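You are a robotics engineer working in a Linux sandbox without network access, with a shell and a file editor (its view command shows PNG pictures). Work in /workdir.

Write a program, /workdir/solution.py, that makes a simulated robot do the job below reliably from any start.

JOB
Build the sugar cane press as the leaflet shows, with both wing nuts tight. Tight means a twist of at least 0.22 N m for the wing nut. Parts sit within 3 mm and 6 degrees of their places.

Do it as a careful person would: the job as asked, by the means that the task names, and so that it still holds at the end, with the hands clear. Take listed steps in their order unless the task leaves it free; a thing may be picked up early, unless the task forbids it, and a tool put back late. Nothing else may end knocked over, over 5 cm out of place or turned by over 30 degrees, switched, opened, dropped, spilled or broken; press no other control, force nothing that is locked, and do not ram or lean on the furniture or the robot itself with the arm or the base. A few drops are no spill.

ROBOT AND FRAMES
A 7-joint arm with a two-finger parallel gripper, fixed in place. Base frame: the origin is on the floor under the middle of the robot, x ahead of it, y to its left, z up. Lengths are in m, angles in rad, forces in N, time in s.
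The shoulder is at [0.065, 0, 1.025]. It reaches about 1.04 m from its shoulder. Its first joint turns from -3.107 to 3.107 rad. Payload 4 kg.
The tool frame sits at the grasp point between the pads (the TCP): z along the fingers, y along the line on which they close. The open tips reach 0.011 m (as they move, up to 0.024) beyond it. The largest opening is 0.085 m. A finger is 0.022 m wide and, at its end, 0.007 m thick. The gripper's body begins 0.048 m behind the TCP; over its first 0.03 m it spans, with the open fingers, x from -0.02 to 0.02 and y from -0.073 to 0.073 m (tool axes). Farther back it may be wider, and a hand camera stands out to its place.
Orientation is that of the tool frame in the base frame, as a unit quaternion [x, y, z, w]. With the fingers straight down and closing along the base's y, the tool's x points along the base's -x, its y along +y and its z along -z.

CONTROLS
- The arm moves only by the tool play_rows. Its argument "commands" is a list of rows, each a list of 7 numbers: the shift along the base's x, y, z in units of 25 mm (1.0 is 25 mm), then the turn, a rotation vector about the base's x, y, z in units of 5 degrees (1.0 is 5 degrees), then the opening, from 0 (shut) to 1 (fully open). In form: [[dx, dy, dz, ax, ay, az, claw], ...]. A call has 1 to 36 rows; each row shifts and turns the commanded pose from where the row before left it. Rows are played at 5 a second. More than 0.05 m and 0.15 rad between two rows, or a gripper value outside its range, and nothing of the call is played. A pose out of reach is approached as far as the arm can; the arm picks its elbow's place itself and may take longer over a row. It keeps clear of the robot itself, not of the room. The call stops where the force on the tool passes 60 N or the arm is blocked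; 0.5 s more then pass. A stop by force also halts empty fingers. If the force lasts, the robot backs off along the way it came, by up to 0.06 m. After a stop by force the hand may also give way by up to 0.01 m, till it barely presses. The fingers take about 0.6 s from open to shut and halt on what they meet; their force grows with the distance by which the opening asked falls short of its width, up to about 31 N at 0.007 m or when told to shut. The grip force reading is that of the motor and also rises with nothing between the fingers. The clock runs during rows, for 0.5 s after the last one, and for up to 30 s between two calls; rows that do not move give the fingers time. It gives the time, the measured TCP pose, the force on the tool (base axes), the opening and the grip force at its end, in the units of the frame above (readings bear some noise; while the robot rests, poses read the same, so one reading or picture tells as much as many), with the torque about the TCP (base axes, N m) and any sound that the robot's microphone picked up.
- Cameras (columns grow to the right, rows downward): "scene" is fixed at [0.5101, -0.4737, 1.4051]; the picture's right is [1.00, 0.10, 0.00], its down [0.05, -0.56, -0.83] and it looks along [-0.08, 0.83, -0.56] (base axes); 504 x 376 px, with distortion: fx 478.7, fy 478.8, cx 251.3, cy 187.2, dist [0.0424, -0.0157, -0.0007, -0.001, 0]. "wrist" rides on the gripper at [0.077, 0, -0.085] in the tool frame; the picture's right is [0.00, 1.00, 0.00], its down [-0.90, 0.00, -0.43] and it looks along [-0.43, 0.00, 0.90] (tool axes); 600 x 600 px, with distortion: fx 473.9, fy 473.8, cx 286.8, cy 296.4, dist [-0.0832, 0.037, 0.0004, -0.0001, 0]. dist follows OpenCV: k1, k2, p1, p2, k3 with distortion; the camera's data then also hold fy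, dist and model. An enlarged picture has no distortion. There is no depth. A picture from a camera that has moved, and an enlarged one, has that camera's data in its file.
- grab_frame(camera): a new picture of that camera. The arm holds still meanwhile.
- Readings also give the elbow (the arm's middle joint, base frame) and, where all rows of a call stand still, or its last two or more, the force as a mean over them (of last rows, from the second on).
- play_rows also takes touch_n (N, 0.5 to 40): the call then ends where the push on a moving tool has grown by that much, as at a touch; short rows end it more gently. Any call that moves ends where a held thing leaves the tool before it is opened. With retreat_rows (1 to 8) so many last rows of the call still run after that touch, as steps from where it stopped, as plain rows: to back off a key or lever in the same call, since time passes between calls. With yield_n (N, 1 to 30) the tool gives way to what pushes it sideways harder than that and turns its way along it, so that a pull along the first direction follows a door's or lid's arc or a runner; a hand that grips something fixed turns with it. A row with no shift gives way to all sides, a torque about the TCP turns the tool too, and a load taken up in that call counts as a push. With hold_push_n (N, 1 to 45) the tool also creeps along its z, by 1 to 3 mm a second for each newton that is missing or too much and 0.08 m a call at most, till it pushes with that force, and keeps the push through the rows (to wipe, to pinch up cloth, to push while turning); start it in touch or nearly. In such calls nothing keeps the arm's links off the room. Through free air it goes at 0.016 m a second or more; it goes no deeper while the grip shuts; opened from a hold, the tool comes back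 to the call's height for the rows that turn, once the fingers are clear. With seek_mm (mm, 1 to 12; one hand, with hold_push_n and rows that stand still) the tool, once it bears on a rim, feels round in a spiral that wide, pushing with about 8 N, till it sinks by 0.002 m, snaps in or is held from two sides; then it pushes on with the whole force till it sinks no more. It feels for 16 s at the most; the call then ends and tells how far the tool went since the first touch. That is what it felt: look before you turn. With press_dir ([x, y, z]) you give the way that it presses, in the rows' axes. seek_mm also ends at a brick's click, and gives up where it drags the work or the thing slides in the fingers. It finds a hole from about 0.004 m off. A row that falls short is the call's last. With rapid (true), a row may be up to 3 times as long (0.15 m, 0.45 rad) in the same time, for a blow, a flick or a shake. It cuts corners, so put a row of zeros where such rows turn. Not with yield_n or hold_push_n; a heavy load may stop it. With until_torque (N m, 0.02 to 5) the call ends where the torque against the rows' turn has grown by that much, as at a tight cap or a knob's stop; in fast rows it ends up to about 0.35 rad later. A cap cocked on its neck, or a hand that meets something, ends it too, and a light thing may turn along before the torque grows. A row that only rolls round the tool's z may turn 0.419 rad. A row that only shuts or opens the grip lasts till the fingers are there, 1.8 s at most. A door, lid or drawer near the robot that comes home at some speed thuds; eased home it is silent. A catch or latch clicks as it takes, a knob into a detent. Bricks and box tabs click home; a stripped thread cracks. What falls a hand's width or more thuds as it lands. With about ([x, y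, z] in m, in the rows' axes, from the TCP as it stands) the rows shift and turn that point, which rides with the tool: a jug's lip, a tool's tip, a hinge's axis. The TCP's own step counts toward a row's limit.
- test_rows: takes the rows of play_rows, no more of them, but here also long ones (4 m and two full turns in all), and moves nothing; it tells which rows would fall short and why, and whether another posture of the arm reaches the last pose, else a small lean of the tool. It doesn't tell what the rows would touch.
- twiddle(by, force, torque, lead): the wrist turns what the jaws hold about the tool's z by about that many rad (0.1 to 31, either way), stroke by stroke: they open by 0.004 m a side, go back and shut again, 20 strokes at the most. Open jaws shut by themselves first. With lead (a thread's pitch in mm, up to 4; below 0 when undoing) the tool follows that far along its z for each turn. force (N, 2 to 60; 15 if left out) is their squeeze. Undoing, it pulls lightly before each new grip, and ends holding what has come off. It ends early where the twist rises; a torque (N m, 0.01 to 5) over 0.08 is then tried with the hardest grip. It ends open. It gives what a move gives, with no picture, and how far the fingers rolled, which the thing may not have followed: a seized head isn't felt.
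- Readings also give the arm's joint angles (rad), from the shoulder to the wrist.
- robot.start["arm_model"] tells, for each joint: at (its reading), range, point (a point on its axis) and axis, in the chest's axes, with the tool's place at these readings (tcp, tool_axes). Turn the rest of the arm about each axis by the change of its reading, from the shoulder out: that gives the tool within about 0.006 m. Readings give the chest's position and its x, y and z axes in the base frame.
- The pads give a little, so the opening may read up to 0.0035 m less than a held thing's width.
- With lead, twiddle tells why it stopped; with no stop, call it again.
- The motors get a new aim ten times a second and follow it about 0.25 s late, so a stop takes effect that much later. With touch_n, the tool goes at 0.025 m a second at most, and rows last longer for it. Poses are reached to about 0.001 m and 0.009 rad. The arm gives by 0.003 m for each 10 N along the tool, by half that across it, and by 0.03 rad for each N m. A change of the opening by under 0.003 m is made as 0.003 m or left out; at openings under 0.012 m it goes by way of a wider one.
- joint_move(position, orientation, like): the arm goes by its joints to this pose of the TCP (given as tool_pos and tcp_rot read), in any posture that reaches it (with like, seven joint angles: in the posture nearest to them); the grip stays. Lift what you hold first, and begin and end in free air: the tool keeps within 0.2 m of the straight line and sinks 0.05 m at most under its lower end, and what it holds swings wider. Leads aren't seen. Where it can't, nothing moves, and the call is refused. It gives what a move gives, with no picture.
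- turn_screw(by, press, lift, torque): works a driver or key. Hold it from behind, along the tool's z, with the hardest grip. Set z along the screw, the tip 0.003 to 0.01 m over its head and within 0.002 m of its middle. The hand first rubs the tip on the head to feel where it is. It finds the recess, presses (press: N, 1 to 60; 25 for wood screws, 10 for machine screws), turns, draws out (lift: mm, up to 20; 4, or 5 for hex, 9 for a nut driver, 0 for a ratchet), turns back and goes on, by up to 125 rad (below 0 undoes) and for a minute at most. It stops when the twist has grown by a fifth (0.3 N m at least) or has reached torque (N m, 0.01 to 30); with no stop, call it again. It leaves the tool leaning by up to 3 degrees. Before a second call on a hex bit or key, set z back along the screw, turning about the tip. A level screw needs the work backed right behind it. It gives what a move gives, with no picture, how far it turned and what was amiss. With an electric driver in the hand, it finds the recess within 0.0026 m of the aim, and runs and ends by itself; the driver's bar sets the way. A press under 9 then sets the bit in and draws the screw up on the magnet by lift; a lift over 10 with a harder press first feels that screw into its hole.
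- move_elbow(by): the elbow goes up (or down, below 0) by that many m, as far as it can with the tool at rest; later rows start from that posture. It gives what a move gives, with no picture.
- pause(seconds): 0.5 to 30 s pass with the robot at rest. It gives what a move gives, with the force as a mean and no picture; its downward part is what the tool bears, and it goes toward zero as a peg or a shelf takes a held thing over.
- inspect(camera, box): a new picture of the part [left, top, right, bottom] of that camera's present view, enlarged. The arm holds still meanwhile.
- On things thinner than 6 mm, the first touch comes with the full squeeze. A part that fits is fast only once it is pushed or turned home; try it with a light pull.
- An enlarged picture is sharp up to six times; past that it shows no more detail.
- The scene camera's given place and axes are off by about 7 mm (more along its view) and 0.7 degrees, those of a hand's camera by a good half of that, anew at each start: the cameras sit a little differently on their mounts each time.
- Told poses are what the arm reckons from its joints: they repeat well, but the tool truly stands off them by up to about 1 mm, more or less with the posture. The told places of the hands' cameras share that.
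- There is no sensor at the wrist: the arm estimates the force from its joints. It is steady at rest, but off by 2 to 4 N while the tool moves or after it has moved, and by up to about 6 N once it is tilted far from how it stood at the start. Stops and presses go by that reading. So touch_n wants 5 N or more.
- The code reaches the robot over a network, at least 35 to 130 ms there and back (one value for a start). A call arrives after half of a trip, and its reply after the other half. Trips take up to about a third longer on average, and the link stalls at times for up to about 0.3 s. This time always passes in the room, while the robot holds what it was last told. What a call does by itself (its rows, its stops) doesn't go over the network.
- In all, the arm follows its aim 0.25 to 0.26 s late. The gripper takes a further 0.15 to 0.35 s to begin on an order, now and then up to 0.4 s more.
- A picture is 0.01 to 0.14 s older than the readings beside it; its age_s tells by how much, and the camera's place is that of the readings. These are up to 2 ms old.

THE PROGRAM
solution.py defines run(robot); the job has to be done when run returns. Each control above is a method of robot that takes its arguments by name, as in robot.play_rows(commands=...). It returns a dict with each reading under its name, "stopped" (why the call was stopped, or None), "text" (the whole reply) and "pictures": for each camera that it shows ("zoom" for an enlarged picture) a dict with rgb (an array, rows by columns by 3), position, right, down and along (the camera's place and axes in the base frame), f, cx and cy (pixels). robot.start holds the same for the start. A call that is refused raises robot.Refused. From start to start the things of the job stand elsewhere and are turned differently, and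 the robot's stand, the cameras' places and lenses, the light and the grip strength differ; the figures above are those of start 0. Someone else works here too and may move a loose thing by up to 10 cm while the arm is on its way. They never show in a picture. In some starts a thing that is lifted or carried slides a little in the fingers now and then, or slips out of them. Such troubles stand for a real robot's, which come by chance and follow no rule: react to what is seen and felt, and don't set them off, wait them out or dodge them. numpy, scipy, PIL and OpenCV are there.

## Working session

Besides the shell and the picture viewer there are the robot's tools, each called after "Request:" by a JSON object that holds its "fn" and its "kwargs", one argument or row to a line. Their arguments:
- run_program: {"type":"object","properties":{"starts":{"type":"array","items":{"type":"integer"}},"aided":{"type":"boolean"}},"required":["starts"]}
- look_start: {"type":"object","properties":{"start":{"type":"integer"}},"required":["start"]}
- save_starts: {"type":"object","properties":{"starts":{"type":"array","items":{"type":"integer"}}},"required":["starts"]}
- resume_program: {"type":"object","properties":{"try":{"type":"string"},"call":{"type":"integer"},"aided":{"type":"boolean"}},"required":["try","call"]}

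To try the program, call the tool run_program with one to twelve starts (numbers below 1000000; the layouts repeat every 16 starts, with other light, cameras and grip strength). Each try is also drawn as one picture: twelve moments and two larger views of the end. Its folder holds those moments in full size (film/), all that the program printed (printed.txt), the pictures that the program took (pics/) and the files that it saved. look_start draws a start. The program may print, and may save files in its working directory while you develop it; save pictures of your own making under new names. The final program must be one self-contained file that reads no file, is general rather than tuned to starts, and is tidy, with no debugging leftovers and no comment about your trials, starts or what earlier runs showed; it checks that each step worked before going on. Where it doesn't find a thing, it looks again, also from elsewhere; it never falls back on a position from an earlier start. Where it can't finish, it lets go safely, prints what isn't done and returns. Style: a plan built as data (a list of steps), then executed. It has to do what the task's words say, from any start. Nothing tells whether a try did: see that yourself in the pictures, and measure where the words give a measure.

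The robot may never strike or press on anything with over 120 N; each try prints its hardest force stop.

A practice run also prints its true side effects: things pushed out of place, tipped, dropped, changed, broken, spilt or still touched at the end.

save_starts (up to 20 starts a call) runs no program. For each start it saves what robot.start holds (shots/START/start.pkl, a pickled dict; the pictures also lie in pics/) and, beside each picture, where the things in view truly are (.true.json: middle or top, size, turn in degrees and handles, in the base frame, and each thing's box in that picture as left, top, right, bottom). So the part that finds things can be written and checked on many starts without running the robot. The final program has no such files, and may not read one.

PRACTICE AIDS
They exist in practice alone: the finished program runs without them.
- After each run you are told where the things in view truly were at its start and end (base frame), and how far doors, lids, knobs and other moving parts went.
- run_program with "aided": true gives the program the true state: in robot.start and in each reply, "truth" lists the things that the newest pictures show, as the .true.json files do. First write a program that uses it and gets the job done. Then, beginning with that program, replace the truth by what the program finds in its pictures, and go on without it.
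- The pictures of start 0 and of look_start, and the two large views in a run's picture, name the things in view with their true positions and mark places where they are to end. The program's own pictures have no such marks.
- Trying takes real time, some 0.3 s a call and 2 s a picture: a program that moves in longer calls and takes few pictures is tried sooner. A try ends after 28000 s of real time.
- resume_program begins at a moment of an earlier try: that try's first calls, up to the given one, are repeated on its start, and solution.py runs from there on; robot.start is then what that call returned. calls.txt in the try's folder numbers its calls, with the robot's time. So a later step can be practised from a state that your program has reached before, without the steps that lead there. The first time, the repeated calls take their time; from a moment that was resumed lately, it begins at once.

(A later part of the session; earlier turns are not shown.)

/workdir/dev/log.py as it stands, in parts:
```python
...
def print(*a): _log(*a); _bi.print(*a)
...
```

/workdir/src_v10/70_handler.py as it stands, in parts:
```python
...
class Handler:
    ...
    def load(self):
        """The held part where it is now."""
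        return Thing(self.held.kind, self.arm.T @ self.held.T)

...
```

Request:
{"fn": "run_program", "kwargs": {
  "starts": [112,113,114,115,116,117,118,119,120,121,122,123]
}}

```text
start 112: the program ran to its end; ended at 1346 s after 1126 calls; force stops 0; side effects: none; picture: runs/079_start112/film.png
truly, at the start (base frame, m): red press base middle [0.524, 0.402, 0.817], turned 48.0 degrees; brass bush middle [0.332, 0.282, 0.762], turned 78.0 degrees; brass bush middle [0.189, 0.421, 0.762], turned -93.0 degrees; fluted roller middle [0.42, 0.485, 0.816], turned -53.0 degrees; iron gear middle [0.622, 0.109, 0.758], turned -36.0 degrees; brass bush middle [0.133, 0.46, 0.753], turned -37.0 degrees; brass bush middle [0.348, 0.458, 0.762], turned 68.0 degrees; fluted roller middle [0.144, 0.701, 0.816], turned 113.0 degrees; iron gear middle [0.479, 0.148, 0.758], turned -176.0 degrees; brass bush middle [0.344, 0.689, 0.762], turned -135.0 degrees; brass bush middle [0.325, 0.638, 0.762], turned -142.0 degrees; fluted roller middle [0.254, 0.696, 0.816], turned -87.0 degrees; iron gear middle [0.557, 0.222, 0.758], turned 59.0 degrees; red top plate middle [0.718, 0.293, 0.766], turned -45.0 degrees; turning bar middle [0.364, 0.322, 0.787], turned -45.0 degrees; wing nut middle [0.535, 0.097, 0.76], turned 89.0 degrees
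truly, at the end (base frame, m): red press base middle [0.524, 0.402, 0.817], turned 48.0 degrees; fluted roller middle [0.504, 0.419, 0.84], turned -41.0 degrees; iron gear middle [0.549, 0.422, 0.882], turned -30.0 degrees; fluted roller middle [0.549, 0.421, 0.84], turned 61.0 degrees; iron gear middle [0.507, 0.376, 0.882], turned -121.0 degrees; fluted roller middle [0.508, 0.375, 0.84], turned -120.0 degrees; iron gear middle [0.504, 0.419, 0.882], turned 141.0 degrees; red top plate middle [0.516, 0.409, 0.862], turned 49.0 degrees; turning bar middle [0.504, 0.419, 0.923], turned 49.0 degrees; wing nut middle [0.455, 0.34, 0.879], turned -172.0 degrees; wing nut middle [0.577, 0.477, 0.879], turned -168.0 degrees; green work board middle [0.445, 0.403, 0.756], turned -45.0 degrees; bar rest middle [0.367, 0.324, 0.762], turned -45.0 degrees
To put on the left wing nut: the nut is not where it was seen.
The press is built.

start 113: the program ran to its end; ended at 1190 s after 939 calls; force stops 0; side effects: none; picture: runs/079_start113/film.png
truly, at the start (base frame, m): red press base middle [0.435, 0.463, 0.817], turned -45.0 degrees; brass bush middle [0.38, 0.639, 0.762], turned 31.0 degrees; brass bush middle [0.025, 0.569, 0.753], turned 81.0 degrees; fluted roller middle [0.168, 0.486, 0.816], turned 37.0 degrees; iron gear middle [0.484, 0.261, 0.758], turned -67.0 degrees; brass bush middle [0.054, 0.666, 0.762], turned -4.0 degrees; brass bush middle [0.185, 0.665, 0.762], turned 50.0 degrees; fluted roller middle [0.301, 0.459, 0.773], turned -132.0 degrees; iron gear middle [0.559, 0.529, 0.758], turned -22.0 degrees; brass bush middle [0.26, 0.776, 0.762], turned -76.0 degrees; brass bush middle [0.262, 0.673, 0.762], turned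 160.0 degrees; fluted roller middle [0.203, 0.732, 0.816], turned 173.0 degrees; iron gear middle [0.657, 0.244, 0.758], turned 56.0 degrees; red top plate middle [0.682, 0.329, 0.766], turned -45.0 degrees; turning bar middle [0.329, 0.357, 0.787], turned -45.0 degrees; wing nut middle [0.605, 0.082, 0.76], turned -92.0 degrees
truly, at the end (base frame, m): red press base middle [0.434, 0.463, 0.817], turned -45.0 degrees; iron gear middle [0.409, 0.48, 0.882], turned -124.0 degrees; fluted roller middle [0.453, 0.437, 0.84], turned -124.0 degrees; iron gear middle [0.453, 0.481, 0.882], turned -44.0 degrees; fluted roller middle [0.409, 0.48, 0.84], turned 147.0 degrees; iron gear middle [0.454, 0.436, 0.882], turned 146.0 degrees; red top plate middle [0.441, 0.47, 0.862], turned -45.0 degrees; turning bar middle [0.453, 0.481, 0.923], turned -45.0 degrees; wing nut middle [0.506, 0.405, 0.879], turned 100.0 degrees; wing nut middle [0.376, 0.535, 0.879], turned 97.0 degrees; green work board middle [0.41, 0.438, 0.756], turned -45.0 degrees; bar rest middle [0.331, 0.36, 0.762], turned -45.0 degrees; cane press leaflet middle [0.437, 0.858, 0.873], turned -48.0 degrees
To fit the upper back bush: the bush is not where it was seen.
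The press is built.

start 114: the program ran to its end; ended at 1147 s after 906 calls; force stops 0; side effects: none; picture: runs/079_start114/film.png
truly, at the start (base frame, m): red press base middle [0.446, 0.387, 0.817], turned -46.0 degrees; brass bush middle [0.086, 0.506, 0.762], turned -18.0 degrees; brass bush middle [0.072, 0.562, 0.762], turned 129.0 degrees; fluted roller middle [0.159, 0.545, 0.816], turned 13.0 degrees; iron gear middle [0.34, 0.195, 0.757], turned 35.0 degrees; brass bush middle [0.133, 0.647, 0.762], turned 134.0 degrees; brass bush middle [0.428, 0.559, 0.762], turned 63.0 degrees; fluted roller middle [0.109, 0.427, 0.804], turned 97.0 degrees; iron gear middle [0.501, 0.06, 0.758], turned -151.0 degrees; brass bush middle [0.393, 0.615, 0.762], turned 96.0 degrees; brass bush middle [0.23, 0.697, 0.762], turned -92.0 degrees; fluted roller middle [0.336, 0.655, 0.816], turned 25.0 degrees; iron gear middle [0.597, 0.013, 0.758], turned -32.0 degrees; red top plate middle [0.691, 0.248, 0.766], turned -46.0 degrees; turning bar middle [0.338, 0.282, 0.787], turned -46.0 degrees; wing nut middle [0.506, 0.201, 0.76], turned 131.0 degrees
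truly, at the end (base frame, m): red press base middle [0.446, 0.387, 0.817], turned -46.0 degrees; fluted roller middle [0.421, 0.405, 0.84], turned -35.0 degrees; iron gear middle [0.464, 0.36, 0.882], turned 56.0 degrees; fluted roller middle [0.464, 0.361, 0.84], turned -34.0 degrees; iron gear middle [0.421, 0.405, 0.882], turned -125.0 degrees; iron gear middle [0.465, 0.404, 0.882], turned -46.0 degrees; red top plate middle [0.453, 0.394, 0.862], turned -46.0 degrees; turning bar middle [0.464, 0.404, 0.923], turned -45.0 degrees; wing nut middle [0.389, 0.46, 0.879], turned 102.0 degrees; wing nut middle [0.517, 0.328, 0.879], turned 104.0 degrees; green work board middle [0.42, 0.363, 0.756], turned -46.0 degrees; bar rest middle [0.341, 0.285, 0.762], turned -46.0 degrees; cane press leaflet middle [0.492, 0.782, 0.873], turned -44.0 degrees
To fit the right gear: the gear is not in the fingers.
The press is built.

start 115: the program ran to its end; ended at 1306 s after 1053 calls; force stops 0; side effects: none; picture: runs/079_start115/film.png
truly, at the start (base frame, m): red press base middle [0.4, 0.357, 0.817], turned -45.0 degrees; brass bush middle [-0.002, 0.525, 0.762], turned -54.0 degrees; brass bush middle [0.077, 0.588, 0.762], turned -28.0 degrees; fluted roller middle [0.17, 0.569, 0.816], turned -12.0 degrees; iron gear middle [0.664, 0.025, 0.758], turned -129.0 degrees; brass bush middle [0.104, 0.644, 0.762], turned 134.0 degrees; brass bush middle [0.103, 0.534, 0.762], turned 117.0 degrees; fluted roller middle [0.422, 0.515, 0.816], turned 125.0 degrees; iron gear middle [0.416, 0.072, 0.758], turned 167.0 degrees; brass bush middle [0.25, 0.559, 0.762], turned -49.0 degrees; brass bush middle [0.201, 0.655, 0.762],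 turned -148.0 degrees; fluted roller middle [0.327, 0.556, 0.816], turned -155.0 degrees; iron gear middle [0.538, 0.054, 0.758], turned 69.0 degrees; red top plate middle [0.647, 0.223, 0.766], turned -45.0 degrees; turning bar middle [0.293, 0.251, 0.787], turned -45.0 degrees; wing nut middle [0.567, 0.374, 0.76], turned 37.0 degrees
truly, at the end (base frame, m): red press base middle [0.4, 0.358, 0.817], turned -45.0 degrees; fluted roller middle [0.418, 0.332, 0.84], turned -34.0 degrees; iron gear middle [0.374, 0.376, 0.882], turned -124.0 degrees; iron gear middle [0.418, 0.376, 0.882], turned -133.0 degrees; fluted roller middle [0.374, 0.375, 0.84], turned 147.0 degrees; iron gear middle [0.419, 0.333, 0.882], turned 146.0 degrees; red top plate middle [0.407, 0.365, 0.862], turned -45.0 degrees; turning bar middle [0.417, 0.377, 0.923], turned -44.0 degrees; wing nut middle [0.472, 0.3, 0.879], turned 99.0 degrees; wing nut middle [0.342, 0.43, 0.879], turned -83.0 degrees; green work board middle [0.375, 0.333, 0.756], turned -45.0 degrees; bar rest middle [0.296, 0.254, 0.762], turned -45.0 degrees
To put on the left wing nut: the nut is not in the fingers.
To put on the right wing nut: the nut is not in the fingers.
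To put on the right wing nut: the nut is not in the fingers.
The press is built.

start 116: the program ran to its end; ended at 1270 s after 1011 calls; force stops 0; side effects: none; picture: runs/079_start116/film.png
truly, at the start (base frame, m): red press base middle [0.367, 0.46, 0.817], turned -52.0 degrees; brass bush middle [0.146, 0.378, 0.753], turned 148.0 degrees; brass bush middle [0.189, 0.792, 0.762], turned -38.0 degrees; fluted roller middle [0.024, 0.575, 0.816], turned -100.0 degrees; iron gear middle [0.579, 0.209, 0.758], turned -86.0 degrees; brass bush middle [0.194, 0.554, 0.762], turned -40.0 degrees; brass bush middle [0.008, 0.707, 0.75], turned 19.0 degrees; fluted roller middle [0.417, 0.594, 0.816], turned 138.0 degrees; iron gear middle [0.513, 0.052, 0.758], turned -121.0 degrees; brass bush middle [0.229, 0.661, 0.762], turned -113.0 degrees; brass bush middle [0.242, 0.752, 0.762], turned -32.0 degrees; fluted roller middle [0.304, 0.649, 0.816], turned 135.0 degrees; iron gear middle [0.659, 0.105, 0.758], turned -119.0 degrees; red top plate middle [0.646, 0.282, 0.766], turned -46.0 degrees; turning bar middle [0.293, 0.32, 0.787], turned -46.0 degrees; wing nut middle [0.457, 0.142, 0.76], turned 4.0 degrees
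truly, at the end (base frame, m): red press base middle [0.367, 0.46, 0.817], turned -52.0 degrees; fluted roller middle [0.381, 0.431, 0.84], turned -131.0 degrees; iron gear middle [0.388, 0.476, 0.882], turned -51.0 degrees; iron gear middle [0.344, 0.48, 0.882], turned -131.0 degrees; fluted roller middle [0.344, 0.481, 0.84], turned 139.0 degrees; iron gear middle [0.382, 0.431, 0.882], turned -41.0 degrees; red top plate middle [0.375, 0.466, 0.862], turned -53.0 degrees; turning bar middle [0.388, 0.477, 0.923], turned -52.0 degrees; wing nut middle [0.431, 0.394, 0.879], turned -93.0 degrees; wing nut middle [0.318, 0.539, 0.879], turned -85.0 degrees; green work board middle [0.377, 0.399, 0.756], turned -46.0 degrees; bar rest middle [0.296, 0.322, 0.762], turned -46.0 degrees; cane press leaflet middle [0.464, 0.822, 0.873], turned -52.0 degrees
To fit the lower left bush: the bush is not where it was seen.
The press is built.

start 117: the program ran to its end; ended at 1330 s after 977 calls; force stops 0; side effects: none; picture: runs/079_start117/film.png
truly, at the start (base frame, m): red press base middle [0.585, 0.12, 0.817], turned -90.0 degrees; brass bush middle [0.494, 0.573, 0.753], turned -171.0 degrees; brass bush middle [0.594, 0.598, 0.75], turned -16.0 degrees; fluted roller middle [0.426, 0.464, 0.816], turned 54.0 degrees; iron gear middle [0.373, 0.036, 0.755], turned 17.0 degrees; brass bush middle [0.689, 0.528, 0.762], turned -116.0 degrees; brass bush middle [0.594, 0.462, 0.762], turned 71.0 degrees; fluted roller middle [0.54, 0.43, 0.773], turned 1.0 degrees; iron gear middle [0.427, -0.046, 0.758], turned -97.0 degrees; brass bush middle [0.709, 0.464, 0.762], turned -64.0 degrees; brass bush middle [0.669, 0.298, 0.762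], turned 124.0 degrees; fluted roller middle [0.655, 0.376, 0.816], turned -109.0 degrees; iron gear middle [0.583, -0.171, 0.758], turned 169.0 degrees; red top plate middle [0.665, -0.15, 0.766], turned -90.0 degrees; turning bar middle [0.435, 0.12, 0.787], turned -90.0 degrees; wing nut middle [0.437, -0.249, 0.76], turned -80.0 degrees
truly, at the end (base frame, m): red press base middle [0.585, 0.12, 0.817], turned -90.0 degrees; fluted roller middle [0.579, 0.151, 0.84], turned 11.0 degrees; iron gear middle [0.58, 0.09, 0.882], turned 11.0 degrees; fluted roller middle [0.58, 0.089, 0.84], turned 12.0 degrees; iron gear middle [0.611, 0.12, 0.882], turned -90.0 degrees; iron gear middle [0.579, 0.152, 0.882], turned 101.0 degrees; red top plate middle [0.595, 0.12, 0.862], turned -90.0 degrees; turning bar middle [0.612, 0.121, 0.923], turned -90.0 degrees; wing nut middle [0.595, 0.028, 0.879], turned -122.0 degrees; wing nut middle [0.595, 0.212, 0.879], turned -126.0 degrees; green work board middle [0.55, 0.12, 0.756], turned -90.0 degrees; bar rest middle [0.439, 0.12, 0.762], turned -90.0 degrees; cane press leaflet middle [0.876, 0.383, 0.873], turned -92.0 degrees
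The press is built.

start 118: the program ran to its end; ended at 2600 s after 2449 calls; force stops 0; side effects: tebu gear1 is still touched; picture: runs/079_start118/film.png
truly, at the start (base frame, m): red press base middle [0.486, -0.034, 0.817], turned -89.0 degrees; brass bush middle [0.285, 0.183, 0.762], turned -143.0 degrees; brass bush middle [0.294, 0.237, 0.762], turned 82.0 degrees; fluted roller middle [0.485, 0.255, 0.816], turned 171.0 degrees; iron gear middle [0.377, -0.225, 0.758], turned -142.0 degrees; brass bush middle [0.398, 0.346, 0.762], turned 57.0 degrees; brass bush middle [0.488, 0.353, 0.762], turned -4.0 degrees; fluted roller middle [0.567, 0.389, 0.816], turned -23.0 degrees; iron gear middle [0.277, -0.257, 0.756], turned -135.0 degrees; brass bush middle [0.542, 0.3, 0.762], turned 156.0 degrees; brass bush middle [0.613, 0.246, 0.762], turned -46.0 degrees; fluted roller middle [0.562, 0.151, 0.816], turned 128.0 degrees; iron gear middle [0.43, -0.406, 0.758], turned -104.0 degrees; red top plate middle [0.568, -0.303, 0.766], turned -89.0 degrees; turning bar middle [0.336, -0.036, 0.787], turned -89.0 degrees; wing nut middle [0.597, -0.045, 0.76], turned -144.0 degrees
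truly, at the end (base frame, m): red press base middle [0.485, -0.034, 0.817], turned -89.0 degrees; brass bush middle [0.481, -0.066, 0.866], turned 172.0 degrees; fluted roller middle [0.479, -0.002, 0.84], turned 102.0 degrees; iron gear middle [0.511, -0.035, 0.882], turned -90.0 degrees; fluted roller middle [0.48, -0.066, 0.84], turned -78.0 degrees; fluted roller middle [0.511, -0.035, 0.84], turned 91.0 degrees; iron gear middle [0.479, -0.002, 0.882], turned -78.0 degrees; red top plate middle [0.496, -0.034, 0.862], turned -89.0 degrees; turning bar middle [0.335, -0.036, 0.787], turned -89.0 degrees; wing nut middle [0.496, -0.126, 0.879], turned 50.0 degrees; wing nut middle [0.494, 0.058, 0.879], turned -125.0 degrees; cane press leaflet middle [0.774, 0.219, 0.873], turned -94.0 degrees
To fit the lower left bush: the bush is not in the fingers.
To put on the left wing nut: the nut is not in the fingers.
To put on the right wing nut: the nut is not in the fingers.
To fit the right gear: the gear is not in the fingers.
To fit the right gear: the gear is not in the fingers.
To fit the right gear: no gear is in sight.
To fit the right gear: no gear is in sight.
To fit the right gear: no gear is in sight.
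To fit the right gear: no gear is in sight.
To fit the right gear: no gear is in sight.
To fit the right gear: no gear is in sight.
Not done: fit the right gear; fit the turning bar.

start 119: the program ran to its end; ended at 1438 s after 1160 calls; force stops 0; side effects: none; picture: runs/079_start119/film.png
truly, at the start (base frame, m): red press base middle [0.535, 0.12, 0.817], turned -90.0 degrees; brass bush middle [0.553, 0.524, 0.762], turned 120.0 degrees; brass bush middle [0.364, 0.459, 0.762], turned -37.0 degrees; fluted roller middle [0.412, 0.376, 0.816], turned 139.0 degrees; iron gear middle [0.655, 0.165, 0.758], turned 167.0 degrees; brass bush middle [0.495, 0.456, 0.762], turned -122.0 degrees; brass bush middle [0.32, 0.387, 0.753], turned -105.0 degrees; fluted roller middle [0.458, 0.26, 0.773], turned -55.0 degrees; iron gear middle [0.503, -0.277, 0.758], turned -156.0 degrees; brass bush middle [0.617, 0.332, 0.762], turned -50.0 degrees; brass bush middle [0.641, 0.397, 0.762], turned 64.0 degrees; fluted roller middle [0.65, 0.474, 0.816], turned 30.0 degrees; iron gear middle [0.418, -0.221, 0.758], turned 119.0 degrees; red top plate middle [0.615, -0.15, 0.766], turned -90.0 degrees; turning bar middle [0.385, 0.12, 0.787], turned -90.0 degrees; wing nut middle [0.322, 0.089, 0.75], turned 23.0 degrees
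truly, at the end (base frame, m): red press base middle [0.535, 0.12, 0.817], turned -90.0 degrees; iron gear middle [0.561, 0.12, 0.882], turned 180.0 degrees; fluted roller middle [0.53, 0.089, 0.84], turned 10.0 degrees; iron gear middle [0.53, 0.089, 0.882], turned -79.0 degrees; fluted roller middle [0.53, 0.151, 0.84], turned 10.0 degrees; iron gear middle [0.531, 0.151, 0.882], turned 101.0 degrees; red top plate middle [0.546, 0.12, 0.862], turned -90.0 degrees; turning bar middle [0.561, 0.12, 0.923], turned -90.0 degrees; wing nut middle [0.545, 0.212, 0.879], turned -126.0 degrees; wing nut middle [0.545, 0.028, 0.879], turned 48.0 degrees; green work board middle [0.5, 0.12, 0.756], turned -90.0 degrees; bar rest middle [0.389, 0.12, 0.762], turned -90.0 degrees; cane press leaflet middle [0.827, 0.388, 0.873], turned -87.0 degrees
To fit the lower left bush: the bush is not in the fingers.
The press is built.

start 120: the program ran to its end; ended at 1370 s after 1008 calls; force stops 0; side effects: none; picture: runs/079_start120/film.png
truly, at the start (base frame, m): red press base middle [0.539, 0.082, 0.817], turned -81.0 degrees; brass bush middle [0.343, 0.544, 0.75], turned -105.0 degrees; brass bush middle [0.285, 0.438, 0.762], turned -24.0 degrees; fluted roller middle [0.271, 0.299, 0.804], turned 0.0 degrees; iron gear middle [0.376, -0.306, 0.758], turned 136.0 degrees; brass bush middle [0.397, 0.475, 0.762], turned -139.0 degrees; brass bush middle [0.463, 0.476, 0.762], turned 17.0 degrees; fluted roller middle [0.493, 0.357, 0.816], turned -77.0 degrees; iron gear middle [0.441, -0.095, 0.758], turned -9.0 degrees; brass bush middle [0.582, 0.265, 0.762], turned -38.0 degrees; brass bush middle [0.537, 0.424, 0.762], turned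 0.0 degrees; fluted roller middle [0.581, 0.337, 0.816], turned 138.0 degrees; iron gear middle [0.314, -0.208, 0.758], turned -90.0 degrees; red top plate middle [0.565, -0.2, 0.766], turned -90.0 degrees; turning bar middle [0.335, 0.07, 0.787], turned -90.0 degrees; wing nut middle [0.294, -0.127, 0.76], turned -106.0 degrees
truly, at the end (base frame, m): red press base middle [0.54, 0.082, 0.817], turned -81.0 degrees; fluted roller middle [0.54, 0.051, 0.84], turned -70.0 degrees; iron gear middle [0.539, 0.05, 0.882], turned -160.0 degrees; fluted roller middle [0.529, 0.113, 0.84], turned -71.0 degrees; iron gear middle [0.566, 0.086, 0.882], turned 8.0 degrees; iron gear middle [0.53, 0.113, 0.882], turned -69.0 degrees; red top plate middle [0.55, 0.084, 0.862], turned -81.0 degrees; turning bar middle [0.566, 0.085, 0.923], turned -80.0 degrees; wing nut middle [0.565, -0.007, 0.879], turned 69.0 degrees; wing nut middle [0.535, 0.175, 0.879], turned 67.0 degrees; green work board middle [0.45, 0.07, 0.756], turned -90.0 degrees; bar rest middle [0.339, 0.07, 0.762], turned -90.0 degrees; cane press leaflet middle [0.813, 0.299, 0.873], turned -82.0 degrees
The press is built.

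start 121: the program ran to its end; ended at 1270 s after 926 calls; force stops 0; side effects: none; picture: runs/079_start121/film.png
truly, at the start (base frame, m): red press base middle [0.329, 0.428, 0.817], turned -45.0 degrees; brass bush middle [-0.073, 0.547, 0.762], turned 110.0 degrees; brass bush middle [-0.033, 0.65, 0.762], turned 92.0 degrees; fluted roller middle [0.215, 0.5, 0.8], turned -143.0 degrees; iron gear middle [0.484, 0.142, 0.758], turned 138.0 degrees; brass bush middle [0.137, 0.781, 0.762], turned -108.0 degrees; brass bush middle [0.014, 0.747, 0.753], turned -76.0 degrees; fluted roller middle [0.034, 0.443, 0.816], turned -164.0 degrees; iron gear middle [0.468, 0.293, 0.758], turned 43.0 degrees; brass bush middle [0.203, 0.711, 0.762], turned -101.0 degrees; brass bush middle [0.096, 0.696, 0.762], turned -45.0 degrees; fluted roller middle [0.257, 0.686, 0.773], turned -35.0 degrees; iron gear middle [0.616, 0.118, 0.758], turned 48.0 degrees; red top plate middle [0.576, 0.293, 0.766], turned -45.0 degrees; turning bar middle [0.223, 0.322, 0.787], turned -45.0 degrees; wing nut middle [0.508, 0.048, 0.76], turned -37.0 degrees
truly, at the end (base frame, m): red press base middle [0.328, 0.427, 0.817], turned -45.0 degrees; fluted roller middle [0.303, 0.444, 0.84], turned 56.0 degrees; iron gear middle [0.302, 0.445, 0.882], turned 147.0 degrees; iron gear middle [0.347, 0.445, 0.882], turned 44.0 degrees; fluted roller middle [0.347, 0.401, 0.84], turned -34.0 degrees; iron gear middle [0.346, 0.401, 0.882], turned 146.0 degrees; red top plate middle [0.335, 0.434, 0.862], turned -45.0 degrees; turning bar middle [0.347, 0.445, 0.923], turned -44.0 degrees; wing nut middle [0.4, 0.369, 0.879], turned 102.0 degrees;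 wing nut middle [0.27, 0.499, 0.879], turned 101.0 degrees; green work board middle [0.304, 0.402, 0.756], turned -45.0 degrees; bar rest middle [0.225, 0.324, 0.762], turned -45.0 degrees; cane press leaflet middle [0.362, 0.822, 0.873], turned -48.0 degrees
The press is built.

start 122: the program ran to its end; ended at 1673 s after 1472 calls; force stops 0; side effects: none; picture: runs/079_start122/film.png
truly, at the start (base frame, m): red press base middle [0.585, 0.12, 0.817], turned -90.0 degrees; brass bush middle [0.382, 0.501, 0.762], turned -80.0 degrees; brass bush middle [0.662, 0.567, 0.753], turned 51.0 degrees; fluted roller middle [0.415, 0.439, 0.816], turned 60.0 degrees; iron gear middle [0.538, -0.079, 0.758], turned 48.0 degrees; brass bush middle [0.548, 0.482, 0.762], turned 101.0 degrees; brass bush middle [0.504, 0.546, 0.762], turned 173.0 degrees; fluted roller middle [0.433, 0.366, 0.816], turned -52.0 degrees; iron gear middle [0.376, -0.043, 0.757], turned 77.0 degrees; brass bush middle [0.627, 0.453, 0.762], turned -177.0 degrees; brass bush middle [0.664, 0.382, 0.762], turned -16.0 degrees; fluted roller middle [0.694, 0.487, 0.816], turned -117.0 degrees; iron gear middle [0.563, -0.317, 0.755], turned -43.0 degrees; red top plate middle [0.665, -0.15, 0.766], turned -90.0 degrees; turning bar middle [0.435, 0.12, 0.787], turned -90.0 degrees; wing nut middle [0.563, -0.161, 0.76], turned -152.0 degrees
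truly, at the end (base frame, m): red press base middle [0.585, 0.12, 0.817], turned -90.0 degrees; brass bush middle [0.58, 0.151, 0.866], turned -120.0 degrees; fluted roller middle [0.58, 0.151, 0.84], turned 11.0 degrees; brass bush middle [0.611, 0.121, 0.866], turned 174.0 degrees; fluted roller middle [0.611, 0.12, 0.84], turned -89.0 degrees; iron gear middle [0.375, -0.043, 0.756], turned 77.0 degrees; brass bush middle [0.58, 0.151, 0.784], turned 138.0 degrees; fluted roller middle [0.58, 0.089, 0.84], turned -170.0 degrees; iron gear middle [0.563, -0.318, 0.755], turned -43.0 degrees; red top plate middle [0.596, 0.121, 0.862], turned -90.0 degrees; turning bar middle [0.434, 0.12, 0.787], turned -90.0 degrees; wing nut middle [0.595, 0.212, 0.886], turned 91.0 degrees; wing nut middle [0.166, 0.049, 0.054], turned -70.0 degrees; cane press leaflet middle [0.874, 0.363, 0.873], turned -81.0 degrees
To fit the lower back bush: the bush is not where it was seen.
To fit the upper right bush: the bush is not in the fingers.
To put on the right wing nut: the nut is not in the fingers.
To put on the right wing nut: no nut is in sight.
To put on the right wing nut: no nut is in sight.
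To put on the right wing nut: no nut is in sight.
To put on the right wing nut: no nut is in sight.
To put on the right wing nut: no nut is in sight.
To put on the right wing nut: no nut is in sight.
To put on the right wing nut: no nut is in sight.
Not done: put on the right wing nut; tighten the left wing nut; tighten the right wing nut; fit the back gear; fit the left gear; fit the right gear; fit the turning bar.

start 123: the program ran to its end; ended at 1214 s after 1016 calls; force stops 0; side effects: none; picture: runs/079_start123/film.png
truly, at the start (base frame, m): red press base middle [0.4, 0.361, 0.817], turned -44.0 degrees; brass bush middle [0.149, 0.696, 0.762], turned -171.0 degrees; brass bush middle [0.192, 0.534, 0.762], turned 78.0 degrees; fluted roller middle [0.068, 0.413, 0.816], turned -107.0 degrees; iron gear middle [0.606, 0.14, 0.758], turned -158.0 degrees; brass bush middle [0.136, 0.439, 0.762], turned 120.0 degrees; brass bush middle [0.143, 0.625, 0.762], turned 118.0 degrees; fluted roller middle [-0.111, 0.592, 0.761], turned 46.0 degrees; iron gear middle [0.51, 0.113, 0.758], turned -24.0 degrees; brass bush middle [0.29, 0.586, 0.762], turned 51.0 degrees; brass bush middle [0.23, 0.684, 0.762], turned 77.0 degrees; fluted roller middle [0.382, 0.549, 0.773], turned -71.0 degrees; iron gear middle [0.681, 0.02, 0.754], turned 72.0 degrees; red top plate middle [0.649, 0.23, 0.766], turned -44.0 degrees; turning bar middle [0.295, 0.254, 0.787], turned -44.0 degrees; wing nut middle [0.56, -0.017, 0.76], turned 96.0 degrees
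truly, at the end (base frame, m): red press base middle [0.4, 0.361, 0.817], turned -44.0 degrees; iron gear middle [0.374, 0.379, 0.882], turned 147.0 degrees; fluted roller middle [0.419, 0.336, 0.84], turned -32.0 degrees; iron gear middle [0.418, 0.379, 0.882], turned -44.0 degrees; fluted roller middle [0.374, 0.378, 0.84], turned 57.0 degrees; iron gear middle [0.419, 0.336, 0.882], turned -123.0 degrees; red top plate middle [0.407, 0.368, 0.862], turned -44.0 degrees; turning bar middle [0.419, 0.379, 0.923], turned -45.0 degrees; wing nut middle [0.473, 0.304, 0.879], turned -79.0 degrees; wing nut middle [0.341, 0.432, 0.879], turned 101.0 degrees; green work board middle [0.376, 0.336, 0.756], turned -44.0 degrees; bar rest middle [0.298, 0.257, 0.762], turned -44.0 degrees; cane press leaflet middle [0.464, 0.736, 0.873], turned -51.0 degrees
The press is built.
```

View /workdir/runs/079_start118/film.png

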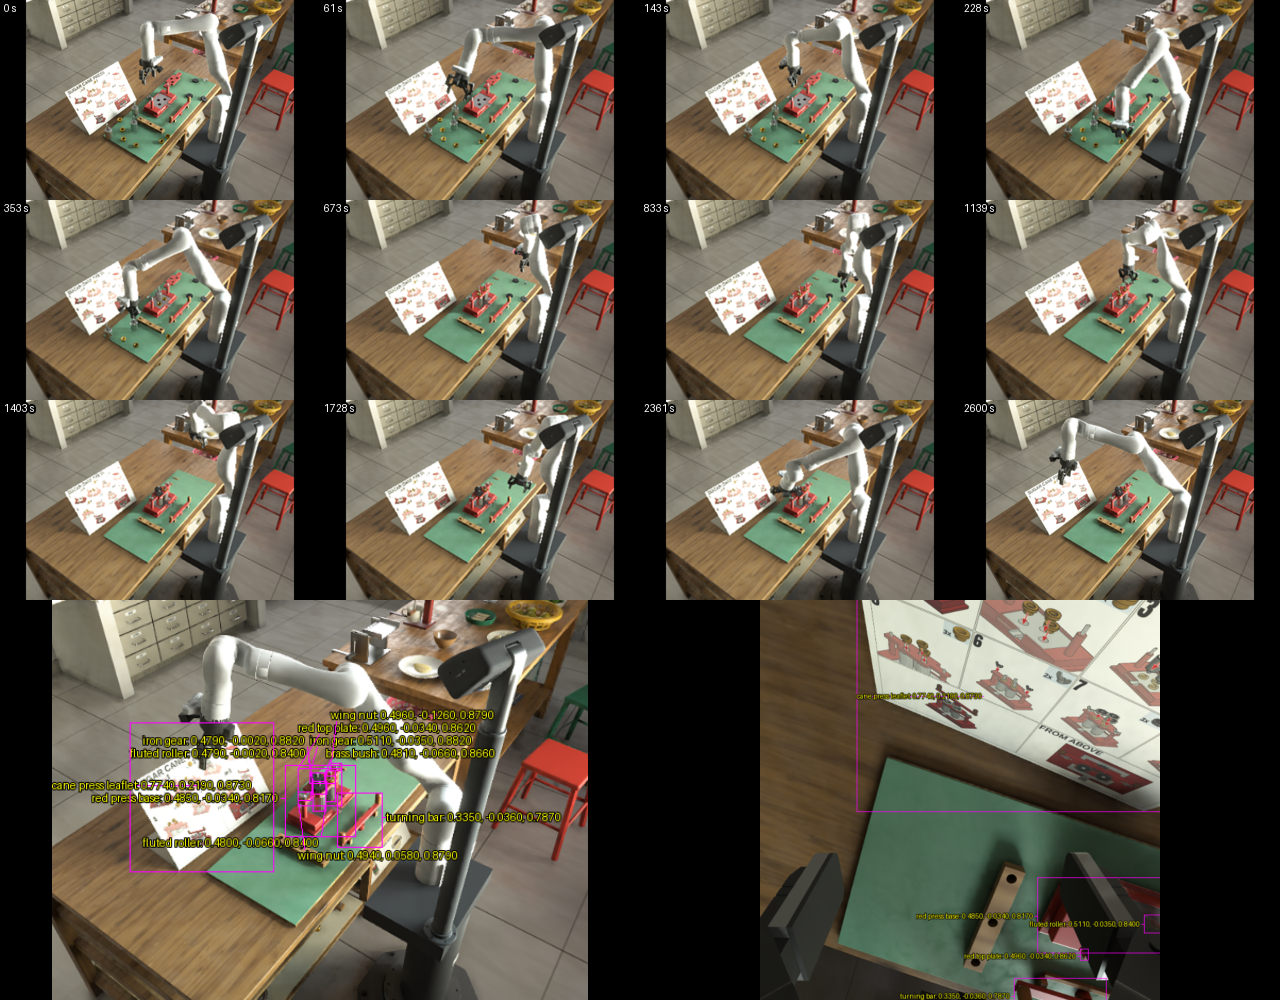

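```bash
cd /workdir; ls runs/079_start118 runs/079_start122; head -5 runs/079_start118/calls.txt | cut -c1-300; wc -l runs/079_start118/calls.txt; ls runs/079_start118/pics | wc -l; ls runs/079_start118/pics | tail -3; cat dev/mont.py
```

```text
runs/079_start118:
calls.txt
film
film.png
pics
printed.txt
solution.py

runs/079_start122:
calls.txt
film
film.png
pics
printed.txt
solution.py
1 3.6 s joint_move
2 8.2 s play_rows
3 9.1 s play_rows
4 9.2 s inspect
5 9.4 s inspect
2424 runs/079_start118/calls.txt
3030
998_zoom.png
999_zoom.json
999_zoom.png
import sys, numpy as np
from PIL import Image, ImageDraw
def mont(files,out,cols=3,size=None):
    ims=[Image.open(f).convert('RGB') for f in files]
    w=size or max(i.size[0] for i in ims); h=size or max(i.size[1] for i in ims)
    rows=(len(ims)+cols-1)//cols
    M=Image.new('RGB',(w*cols,h*rows))
    for k,(i,f) in enumerate(zip(ims,files)):
        if size: i.thumbnail((size,size))
        ImageDraw.Draw(i).text((3,3),f.split('/')[-1],fill=(255,255,0))
        M.paste(i,(w*(k%cols),h*(k//cols)))
    M.save(out)
if __name__=='__main__':
    mont(sys.argv[4:],sys.argv[1],int(sys.argv[2]),int(sys.argv[3]) or None)
```

```bash
cd /workdir; cat > dev/tl.py <<'E'
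import sys,json,glob,numpy as np
run,t0,t1=sys.argv[1],float(sys.argv[2]),float(sys.argv[3])
calls=[l.split() for l in open(f'runs/{run}/calls.txt')]
for c in calls:
    n,t,name=int(c[0]),float(c[1]),c[3]
    if t0<=t<=t1:
        s=''
        for fn in glob.glob(f'runs/{run}/pics/{n:03d}_*.json'):
            j=json.load(open(fn)); s+=f" {fn.split('/')[-1][:-5]} {np.round(j['position'],3)} f{j['f']:.0f} al{np.round(j['along'],2)}"
        print(n,t,name,s)
E
ls runs/079_start118/pics | sort -n | sed -n '1,12p;2000,2006p'; python3 dev/tl.py 079_start118 1330 1440 | cut -c1-150 | head -130
```

```text
000_scene.json
000_scene.png
000_wrist.json
000_wrist.png
005_zoom.json
005_zoom.png
006_zoom.json
006_zoom.png
009_zoom.json
009_zoom.png
011_zoom.json
011_zoom.png
1815_zoom.png
1816_zoom.json
1816_zoom.png
1817_zoom.json
1817_zoom.png
1818_zoom.json
1818_zoom.png
1003 1330.7 play_rows  1003_zoom [ 0.276 -0.356  0.974] f2469 al[-0.    0.41 -0.91]
1004 1330.8 inspect 
1005 1331.1 inspect  1005_zoom [ 0.351 -0.345  0.98 ] f1725 al[-0.    0.41 -0.91]
1006 1331.6 inspect 
1007 1332.0 inspect  1007_zoom [ 0.201 -0.367  0.97 ] f1719 al[-0.    0.41 -0.91]
1008 1332.5 inspect 
1009 1332.8 inspect 
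1010 1333.2 inspect 
1011 1333.7 inspect  1011_zoom [ 0.161 -0.268  0.854] f1219 al[ 0.76  0.06 -0.65]
1012 1334.1 inspect 
1013 1334.6 inspect 
1014 1336.4 play_rows 
1015 1336.5 inspect 
1016 1338.4 play_rows 
1017 1338.6 inspect  1017_zoom [ 0.16  -0.267  0.855] f1024 al[ 0.76  0.06 -0.65]
1018 1340.6 play_rows 
1019 1340.7 inspect 
1020 1341.0 inspect 
1021 1341.4 inspect 
1022 1341.8 inspect 
1023 1342.2 inspect 
1024 1342.6 inspect 
1025 1343.0 inspect  1025_zoom [ 0.476 -0.165  1.101] f452 al[ 0.    0.41 -0.91]
1026 1343.4 inspect  1026_zoom [ 0.476 -0.165  1.101] f1964 al[ 0.    0.41 -0.91]
1027 1343.9 inspect 
1028 1344.3 inspect  1028_zoom [ 0.221 -0.202  1.105] f452 al[ 0.12 -0.15 -0.98]
1029 1346.2 play_rows  1029_zoom [ 0.221 -0.201  1.104] f2521 al[ 0.12 -0.15 -0.98]
1030 1346.3 inspect  1030_zoom [ 0.221 -0.201  1.105] f923 al[ 0.12 -0.15 -0.98]
1031 1348.3 play_rows  1031_zoom [ 0.221 -0.201  1.105] f2730 al[ 0.12 -0.15 -0.98]
1032 1348.4 inspect  1032_zoom [ 0.221 -0.201  1.105] f2266 al[ 0.12 -0.15 -0.98]
1033 1352.0 play_rows  1033_zoom [ 0.221 -0.201  1.105] f846 al[ 0.12 -0.15 -0.98]
1034 1352.1 inspect  1034_zoom [ 0.221 -0.201  1.105] f2730 al[ 0.12 -0.15 -0.98]
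1035 1353.2 play_rows  1035_zoom [ 0.221 -0.201  1.105] f2290 al[ 0.12 -0.15 -0.98]
1036 1354.8 play_rows  1036_zoom [ 0.221 -0.201  1.105] f851 al[ 0.12 -0.15 -0.98]
1037 1356.6 play_rows  1037_zoom [ 0.221 -0.201  1.105] f2782 al[ 0.12 -0.15 -0.98]
1038 1357.7 play_rows  1038_zoom [ 0.221 -0.201  1.105] f2604 al[ 0.12 -0.15 -0.98]
1039 1358.7 play_rows  1039_zoom [ 0.221 -0.201  1.105] f956 al[ 0.12 -0.15 -0.98]
1040 1358.9 inspect  1040_zoom [ 0.221 -0.201  1.105] f2811 al[ 0.12 -0.15 -0.98]
1041 1360.8 play_rows  1041_zoom [ 0.221 -0.201  1.105] f2652 al[ 0.12 -0.15 -0.98]
1042 1362.2 play_rows  1042_zoom [ 0.221 -0.201  1.105] f2581 al[ 0.12 -0.15 -0.98]
1043 1363.5 play_rows  1043_zoom [ 0.221 -0.201  1.105] f2710 al[ 0.12 -0.15 -0.98]
1044 1364.5 play_rows  1044_zoom [ 0.221 -0.201  1.105] f2592 al[ 0.12 -0.15 -0.98]
1045 1367.8 play_rows  1045_zoom [ 0.221 -0.201  1.105] f2828 al[ 0.12 -0.15 -0.98]
1046 1369.0 play_rows 
1047 1369.2 inspect 
1048 1369.4 inspect 
1049 1372.1 play_rows  1049_zoom [0.384 0.324 1.213] f452 al[ 0.2  -0.   -0.98]
1050 1372.3 inspect 
1051 1372.5 inspect 
1052 1372.8 inspect  1052_zoom [ 0.387 -0.036  1.212] f452 al[ 0.2  -0.   -0.98]
1053 1373.2 inspect  1053_zoom [ 0.387 -0.036  1.212] f2794 al[ 0.2  -0.   -0.98]
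1054 1373.7 inspect  1054_zoom [ 0.387 -0.036  1.212] f1116 al[ 0.2  -0.   -0.98]
1055 1374.1 inspect  1055_zoom [ 0.387 -0.036  1.212] f2787 al[ 0.2  -0.   -0.98]
1056 1374.5 inspect  1056_zoom [ 0.387 -0.036  1.212] f2772 al[ 0.2  -0.   -0.98]
1057 1374.9 inspect  1057_zoom [ 0.387 -0.036  1.212] f2698 al[ 0.2  -0.   -0.98]
1058 1375.3 inspect  1058_zoom [ 0.387 -0.036  1.212] f2696 al[ 0.2  -0.   -0.98]
1059 1375.7 inspect 
1060 1376.2 inspect  1060_zoom [ 0.39  -0.396  1.212] f452 al[ 0.2   0.   -0.98]
1061 1376.6 inspect  1061_zoom [ 0.391 -0.396  1.212] f2613 al[ 0.2   0.   -0.98]
1062 1377.0 inspect 
1063 1377.7 inspect 
1064 1378.1 inspect 
1065 1378.6 inspect  1065_zoom [ 0.196 -0.326  0.975] f452 al[ 0.3   0.29 -0.91]
1066 1379.1 inspect  1066_zoom [ 0.196 -0.326  0.975] f1974 al[ 0.3   0.29 -0.91]
1067 1379.5 inspect  1067_zoom [ 0.196 -0.326  0.976] f722 al[ 0.3   0.29 -0.91]
1068 1383.0 play_rows  1068_zoom [ 0.196 -0.326  0.976] f1764 al[ 0.3   0.29 -0.91]
1069 1386.0 play_rows  1069_zoom [ 0.196 -0.326  0.976] f1460 al[ 0.3   0.29 -0.91]
1070 1387.5 play_rows  1070_zoom [ 0.196 -0.326  0.976] f530 al[ 0.3   0.29 -0.91]
1071 1389.3 joint_move  1071_zoom [ 0.196 -0.326  0.976] f2280 al[ 0.3   0.29 -0.91]
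1072 1389.5 inspect  1072_zoom [ 0.196 -0.326  0.976] f1982 al[ 0.3   0.29 -0.91]
1073 1392.7 play_rows  1073_zoom [ 0.196 -0.326  0.976] f2469 al[ 0.3   0.29 -0.91]
1074 1394.7 play_rows  1074_zoom [ 0.196 -0.326  0.976] f1631 al[ 0.3   0.29 -0.91]
1075 1394.9 inspect 
1076 1395.2 inspect  1076_zoom [ 0.245 -0.383  0.974] f1715 al[ 0.3   0.29 -0.91]
1077 1395.6 inspect 
1078 1396.1 inspect  1078_zoom [ 0.147 -0.268  0.978] f1718 al[ 0.3   0.29 -0.91]
1079 1396.6 inspect 
1080 1397.0 inspect  1080_zoom [ 0.2   -0.325  0.973] f452 al[ 0.29  0.29 -0.91]
1081 1397.7 inspect  1081_zoom [ 0.2   -0.325  0.973] f1941 al[ 0.29  0.29 -0.91]
1082 1398.2 inspect  1082_zoom [ 0.2   -0.325  0.973] f710 al[ 0.29  0.29 -0.91]
1083 1398.5 inspect  1083_zoom [ 0.2   -0.325  0.973] f1750 al[ 0.29  0.29 -0.91]
1084 1398.9 inspect  1084_zoom [ 0.2   -0.325  0.973] f1448 al[ 0.29  0.29 -0.91]
1085 1399.4 inspect  1085_zoom [ 0.2   -0.325  0.973] f524 al[ 0.29  0.29 -0.91]
1086 1403.1 joint_move  1086_zoom [ 0.2   -0.325  0.973] f2250 al[ 0.29  0.29 -0.91]
1087 1403.2 inspect  1087_zoom [ 0.2   -0.325  0.973] f1611 al[ 0.29  0.29 -0.91]
1088 1403.5 inspect  1088_zoom [ 0.2   -0.325  0.973] f1961 al[ 0.29  0.29 -0.91]
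1089 1403.9 inspect  1089_zoom [ 0.2   -0.325  0.973] f2433 al[ 0.29  0.29 -0.91]
1090 1407.2 joint_move 
1091 1407.5 inspect  1091_zoom [ 0.249 -0.382  0.97 ] f1720 al[ 0.29  0.29 -0.91]
1092 1407.7 inspect 
1093 1408.2 inspect  1093_zoom [ 0.15  -0.268  0.976] f1721 al[ 0.29  0.29 -0.91]
1094 1408.5 inspect 
1095 1408.9 inspect  1095_zoom [ 0.16  -0.257  0.859] f1227 al[ 0.72  0.01 -0.69]
1096 1412.7 play_rows 
1097 1415.2 joint_move 
1098 1418.3 play_rows 
1099 1418.5 inspect 
1100 1418.7 inspect 
1101 1418.9 inspect  1101_zoom [ 0.161 -0.258  0.86 ] f1012 al[ 0.72  0.01 -0.69]
1102 1419.3 inspect 
1103 1419.7 inspect 
1104 1420.1 inspect 
1105 1420.5 inspect 
1106 1420.8 inspect 
1107 1424.2 play_rows 
1108 1426.7 play_rows  1108_zoom [ 0.478 -0.165  1.102] f452 al[ 0.    0.41 -0.91]
1109 1426.8 inspect  1109_zoom [ 0.478 -0.165  1.102] f1975 al[ 0.    0.41 -0.91]
1110 1427.2 inspect 
1111 1427.6 inspect  1111_zoom [ 0.22  -0.2    1.105] f452 al[ 0.12 -0.15 -0.98]
1112 1428.1 inspect  1112_zoom [ 0.22  -0.2    1.104] f2486 al[ 0.12 -0.15 -0.98]
1113 1431.4 play_rows  1113_zoom [ 0.22  -0.2    1.104] f908 al[ 0.12 -0.15 -0.98]
1114 1434.2 joint_move  1114_zoom [ 0.22  -0.2    1.104] f2732 al[ 0.12 -0.15 -0.98]
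1115 1434.3 inspect  1115_zoom [ 0.22  -0.2    1.104] f2275 al[ 0.12 -0.15 -0.98]
1116 1434.6 inspect  1116_zoom [ 0.22  -0.2    1.104] f847 al[ 0.12 -0.15 -0.98]
1117 1435.1 inspect  1117_zoom [ 0.22  -0.2    1.104] f2789 al[ 0.12 -0.15 -0.98]
1118 1439.2 play_rows  1118_zoom [ 0.22  -0.2    1.104] f2596 al[ 0.12 -0.15 -0.98]
```

```bash
cd /workdir/runs/079_start118/pics; python3 ../../../dev/mont.py /tmp/m.png 4 330 1005_zoom.png 1007_zoom.png 1011_zoom.png 1017_zoom.png 1028_zoom.png 1076_zoom.png 1091_zoom.png 1093_zoom.png 1095_zoom.png 1101_zoom.png 1108_zoom.png 1111_zoom.png
```

```text
(no output)
```

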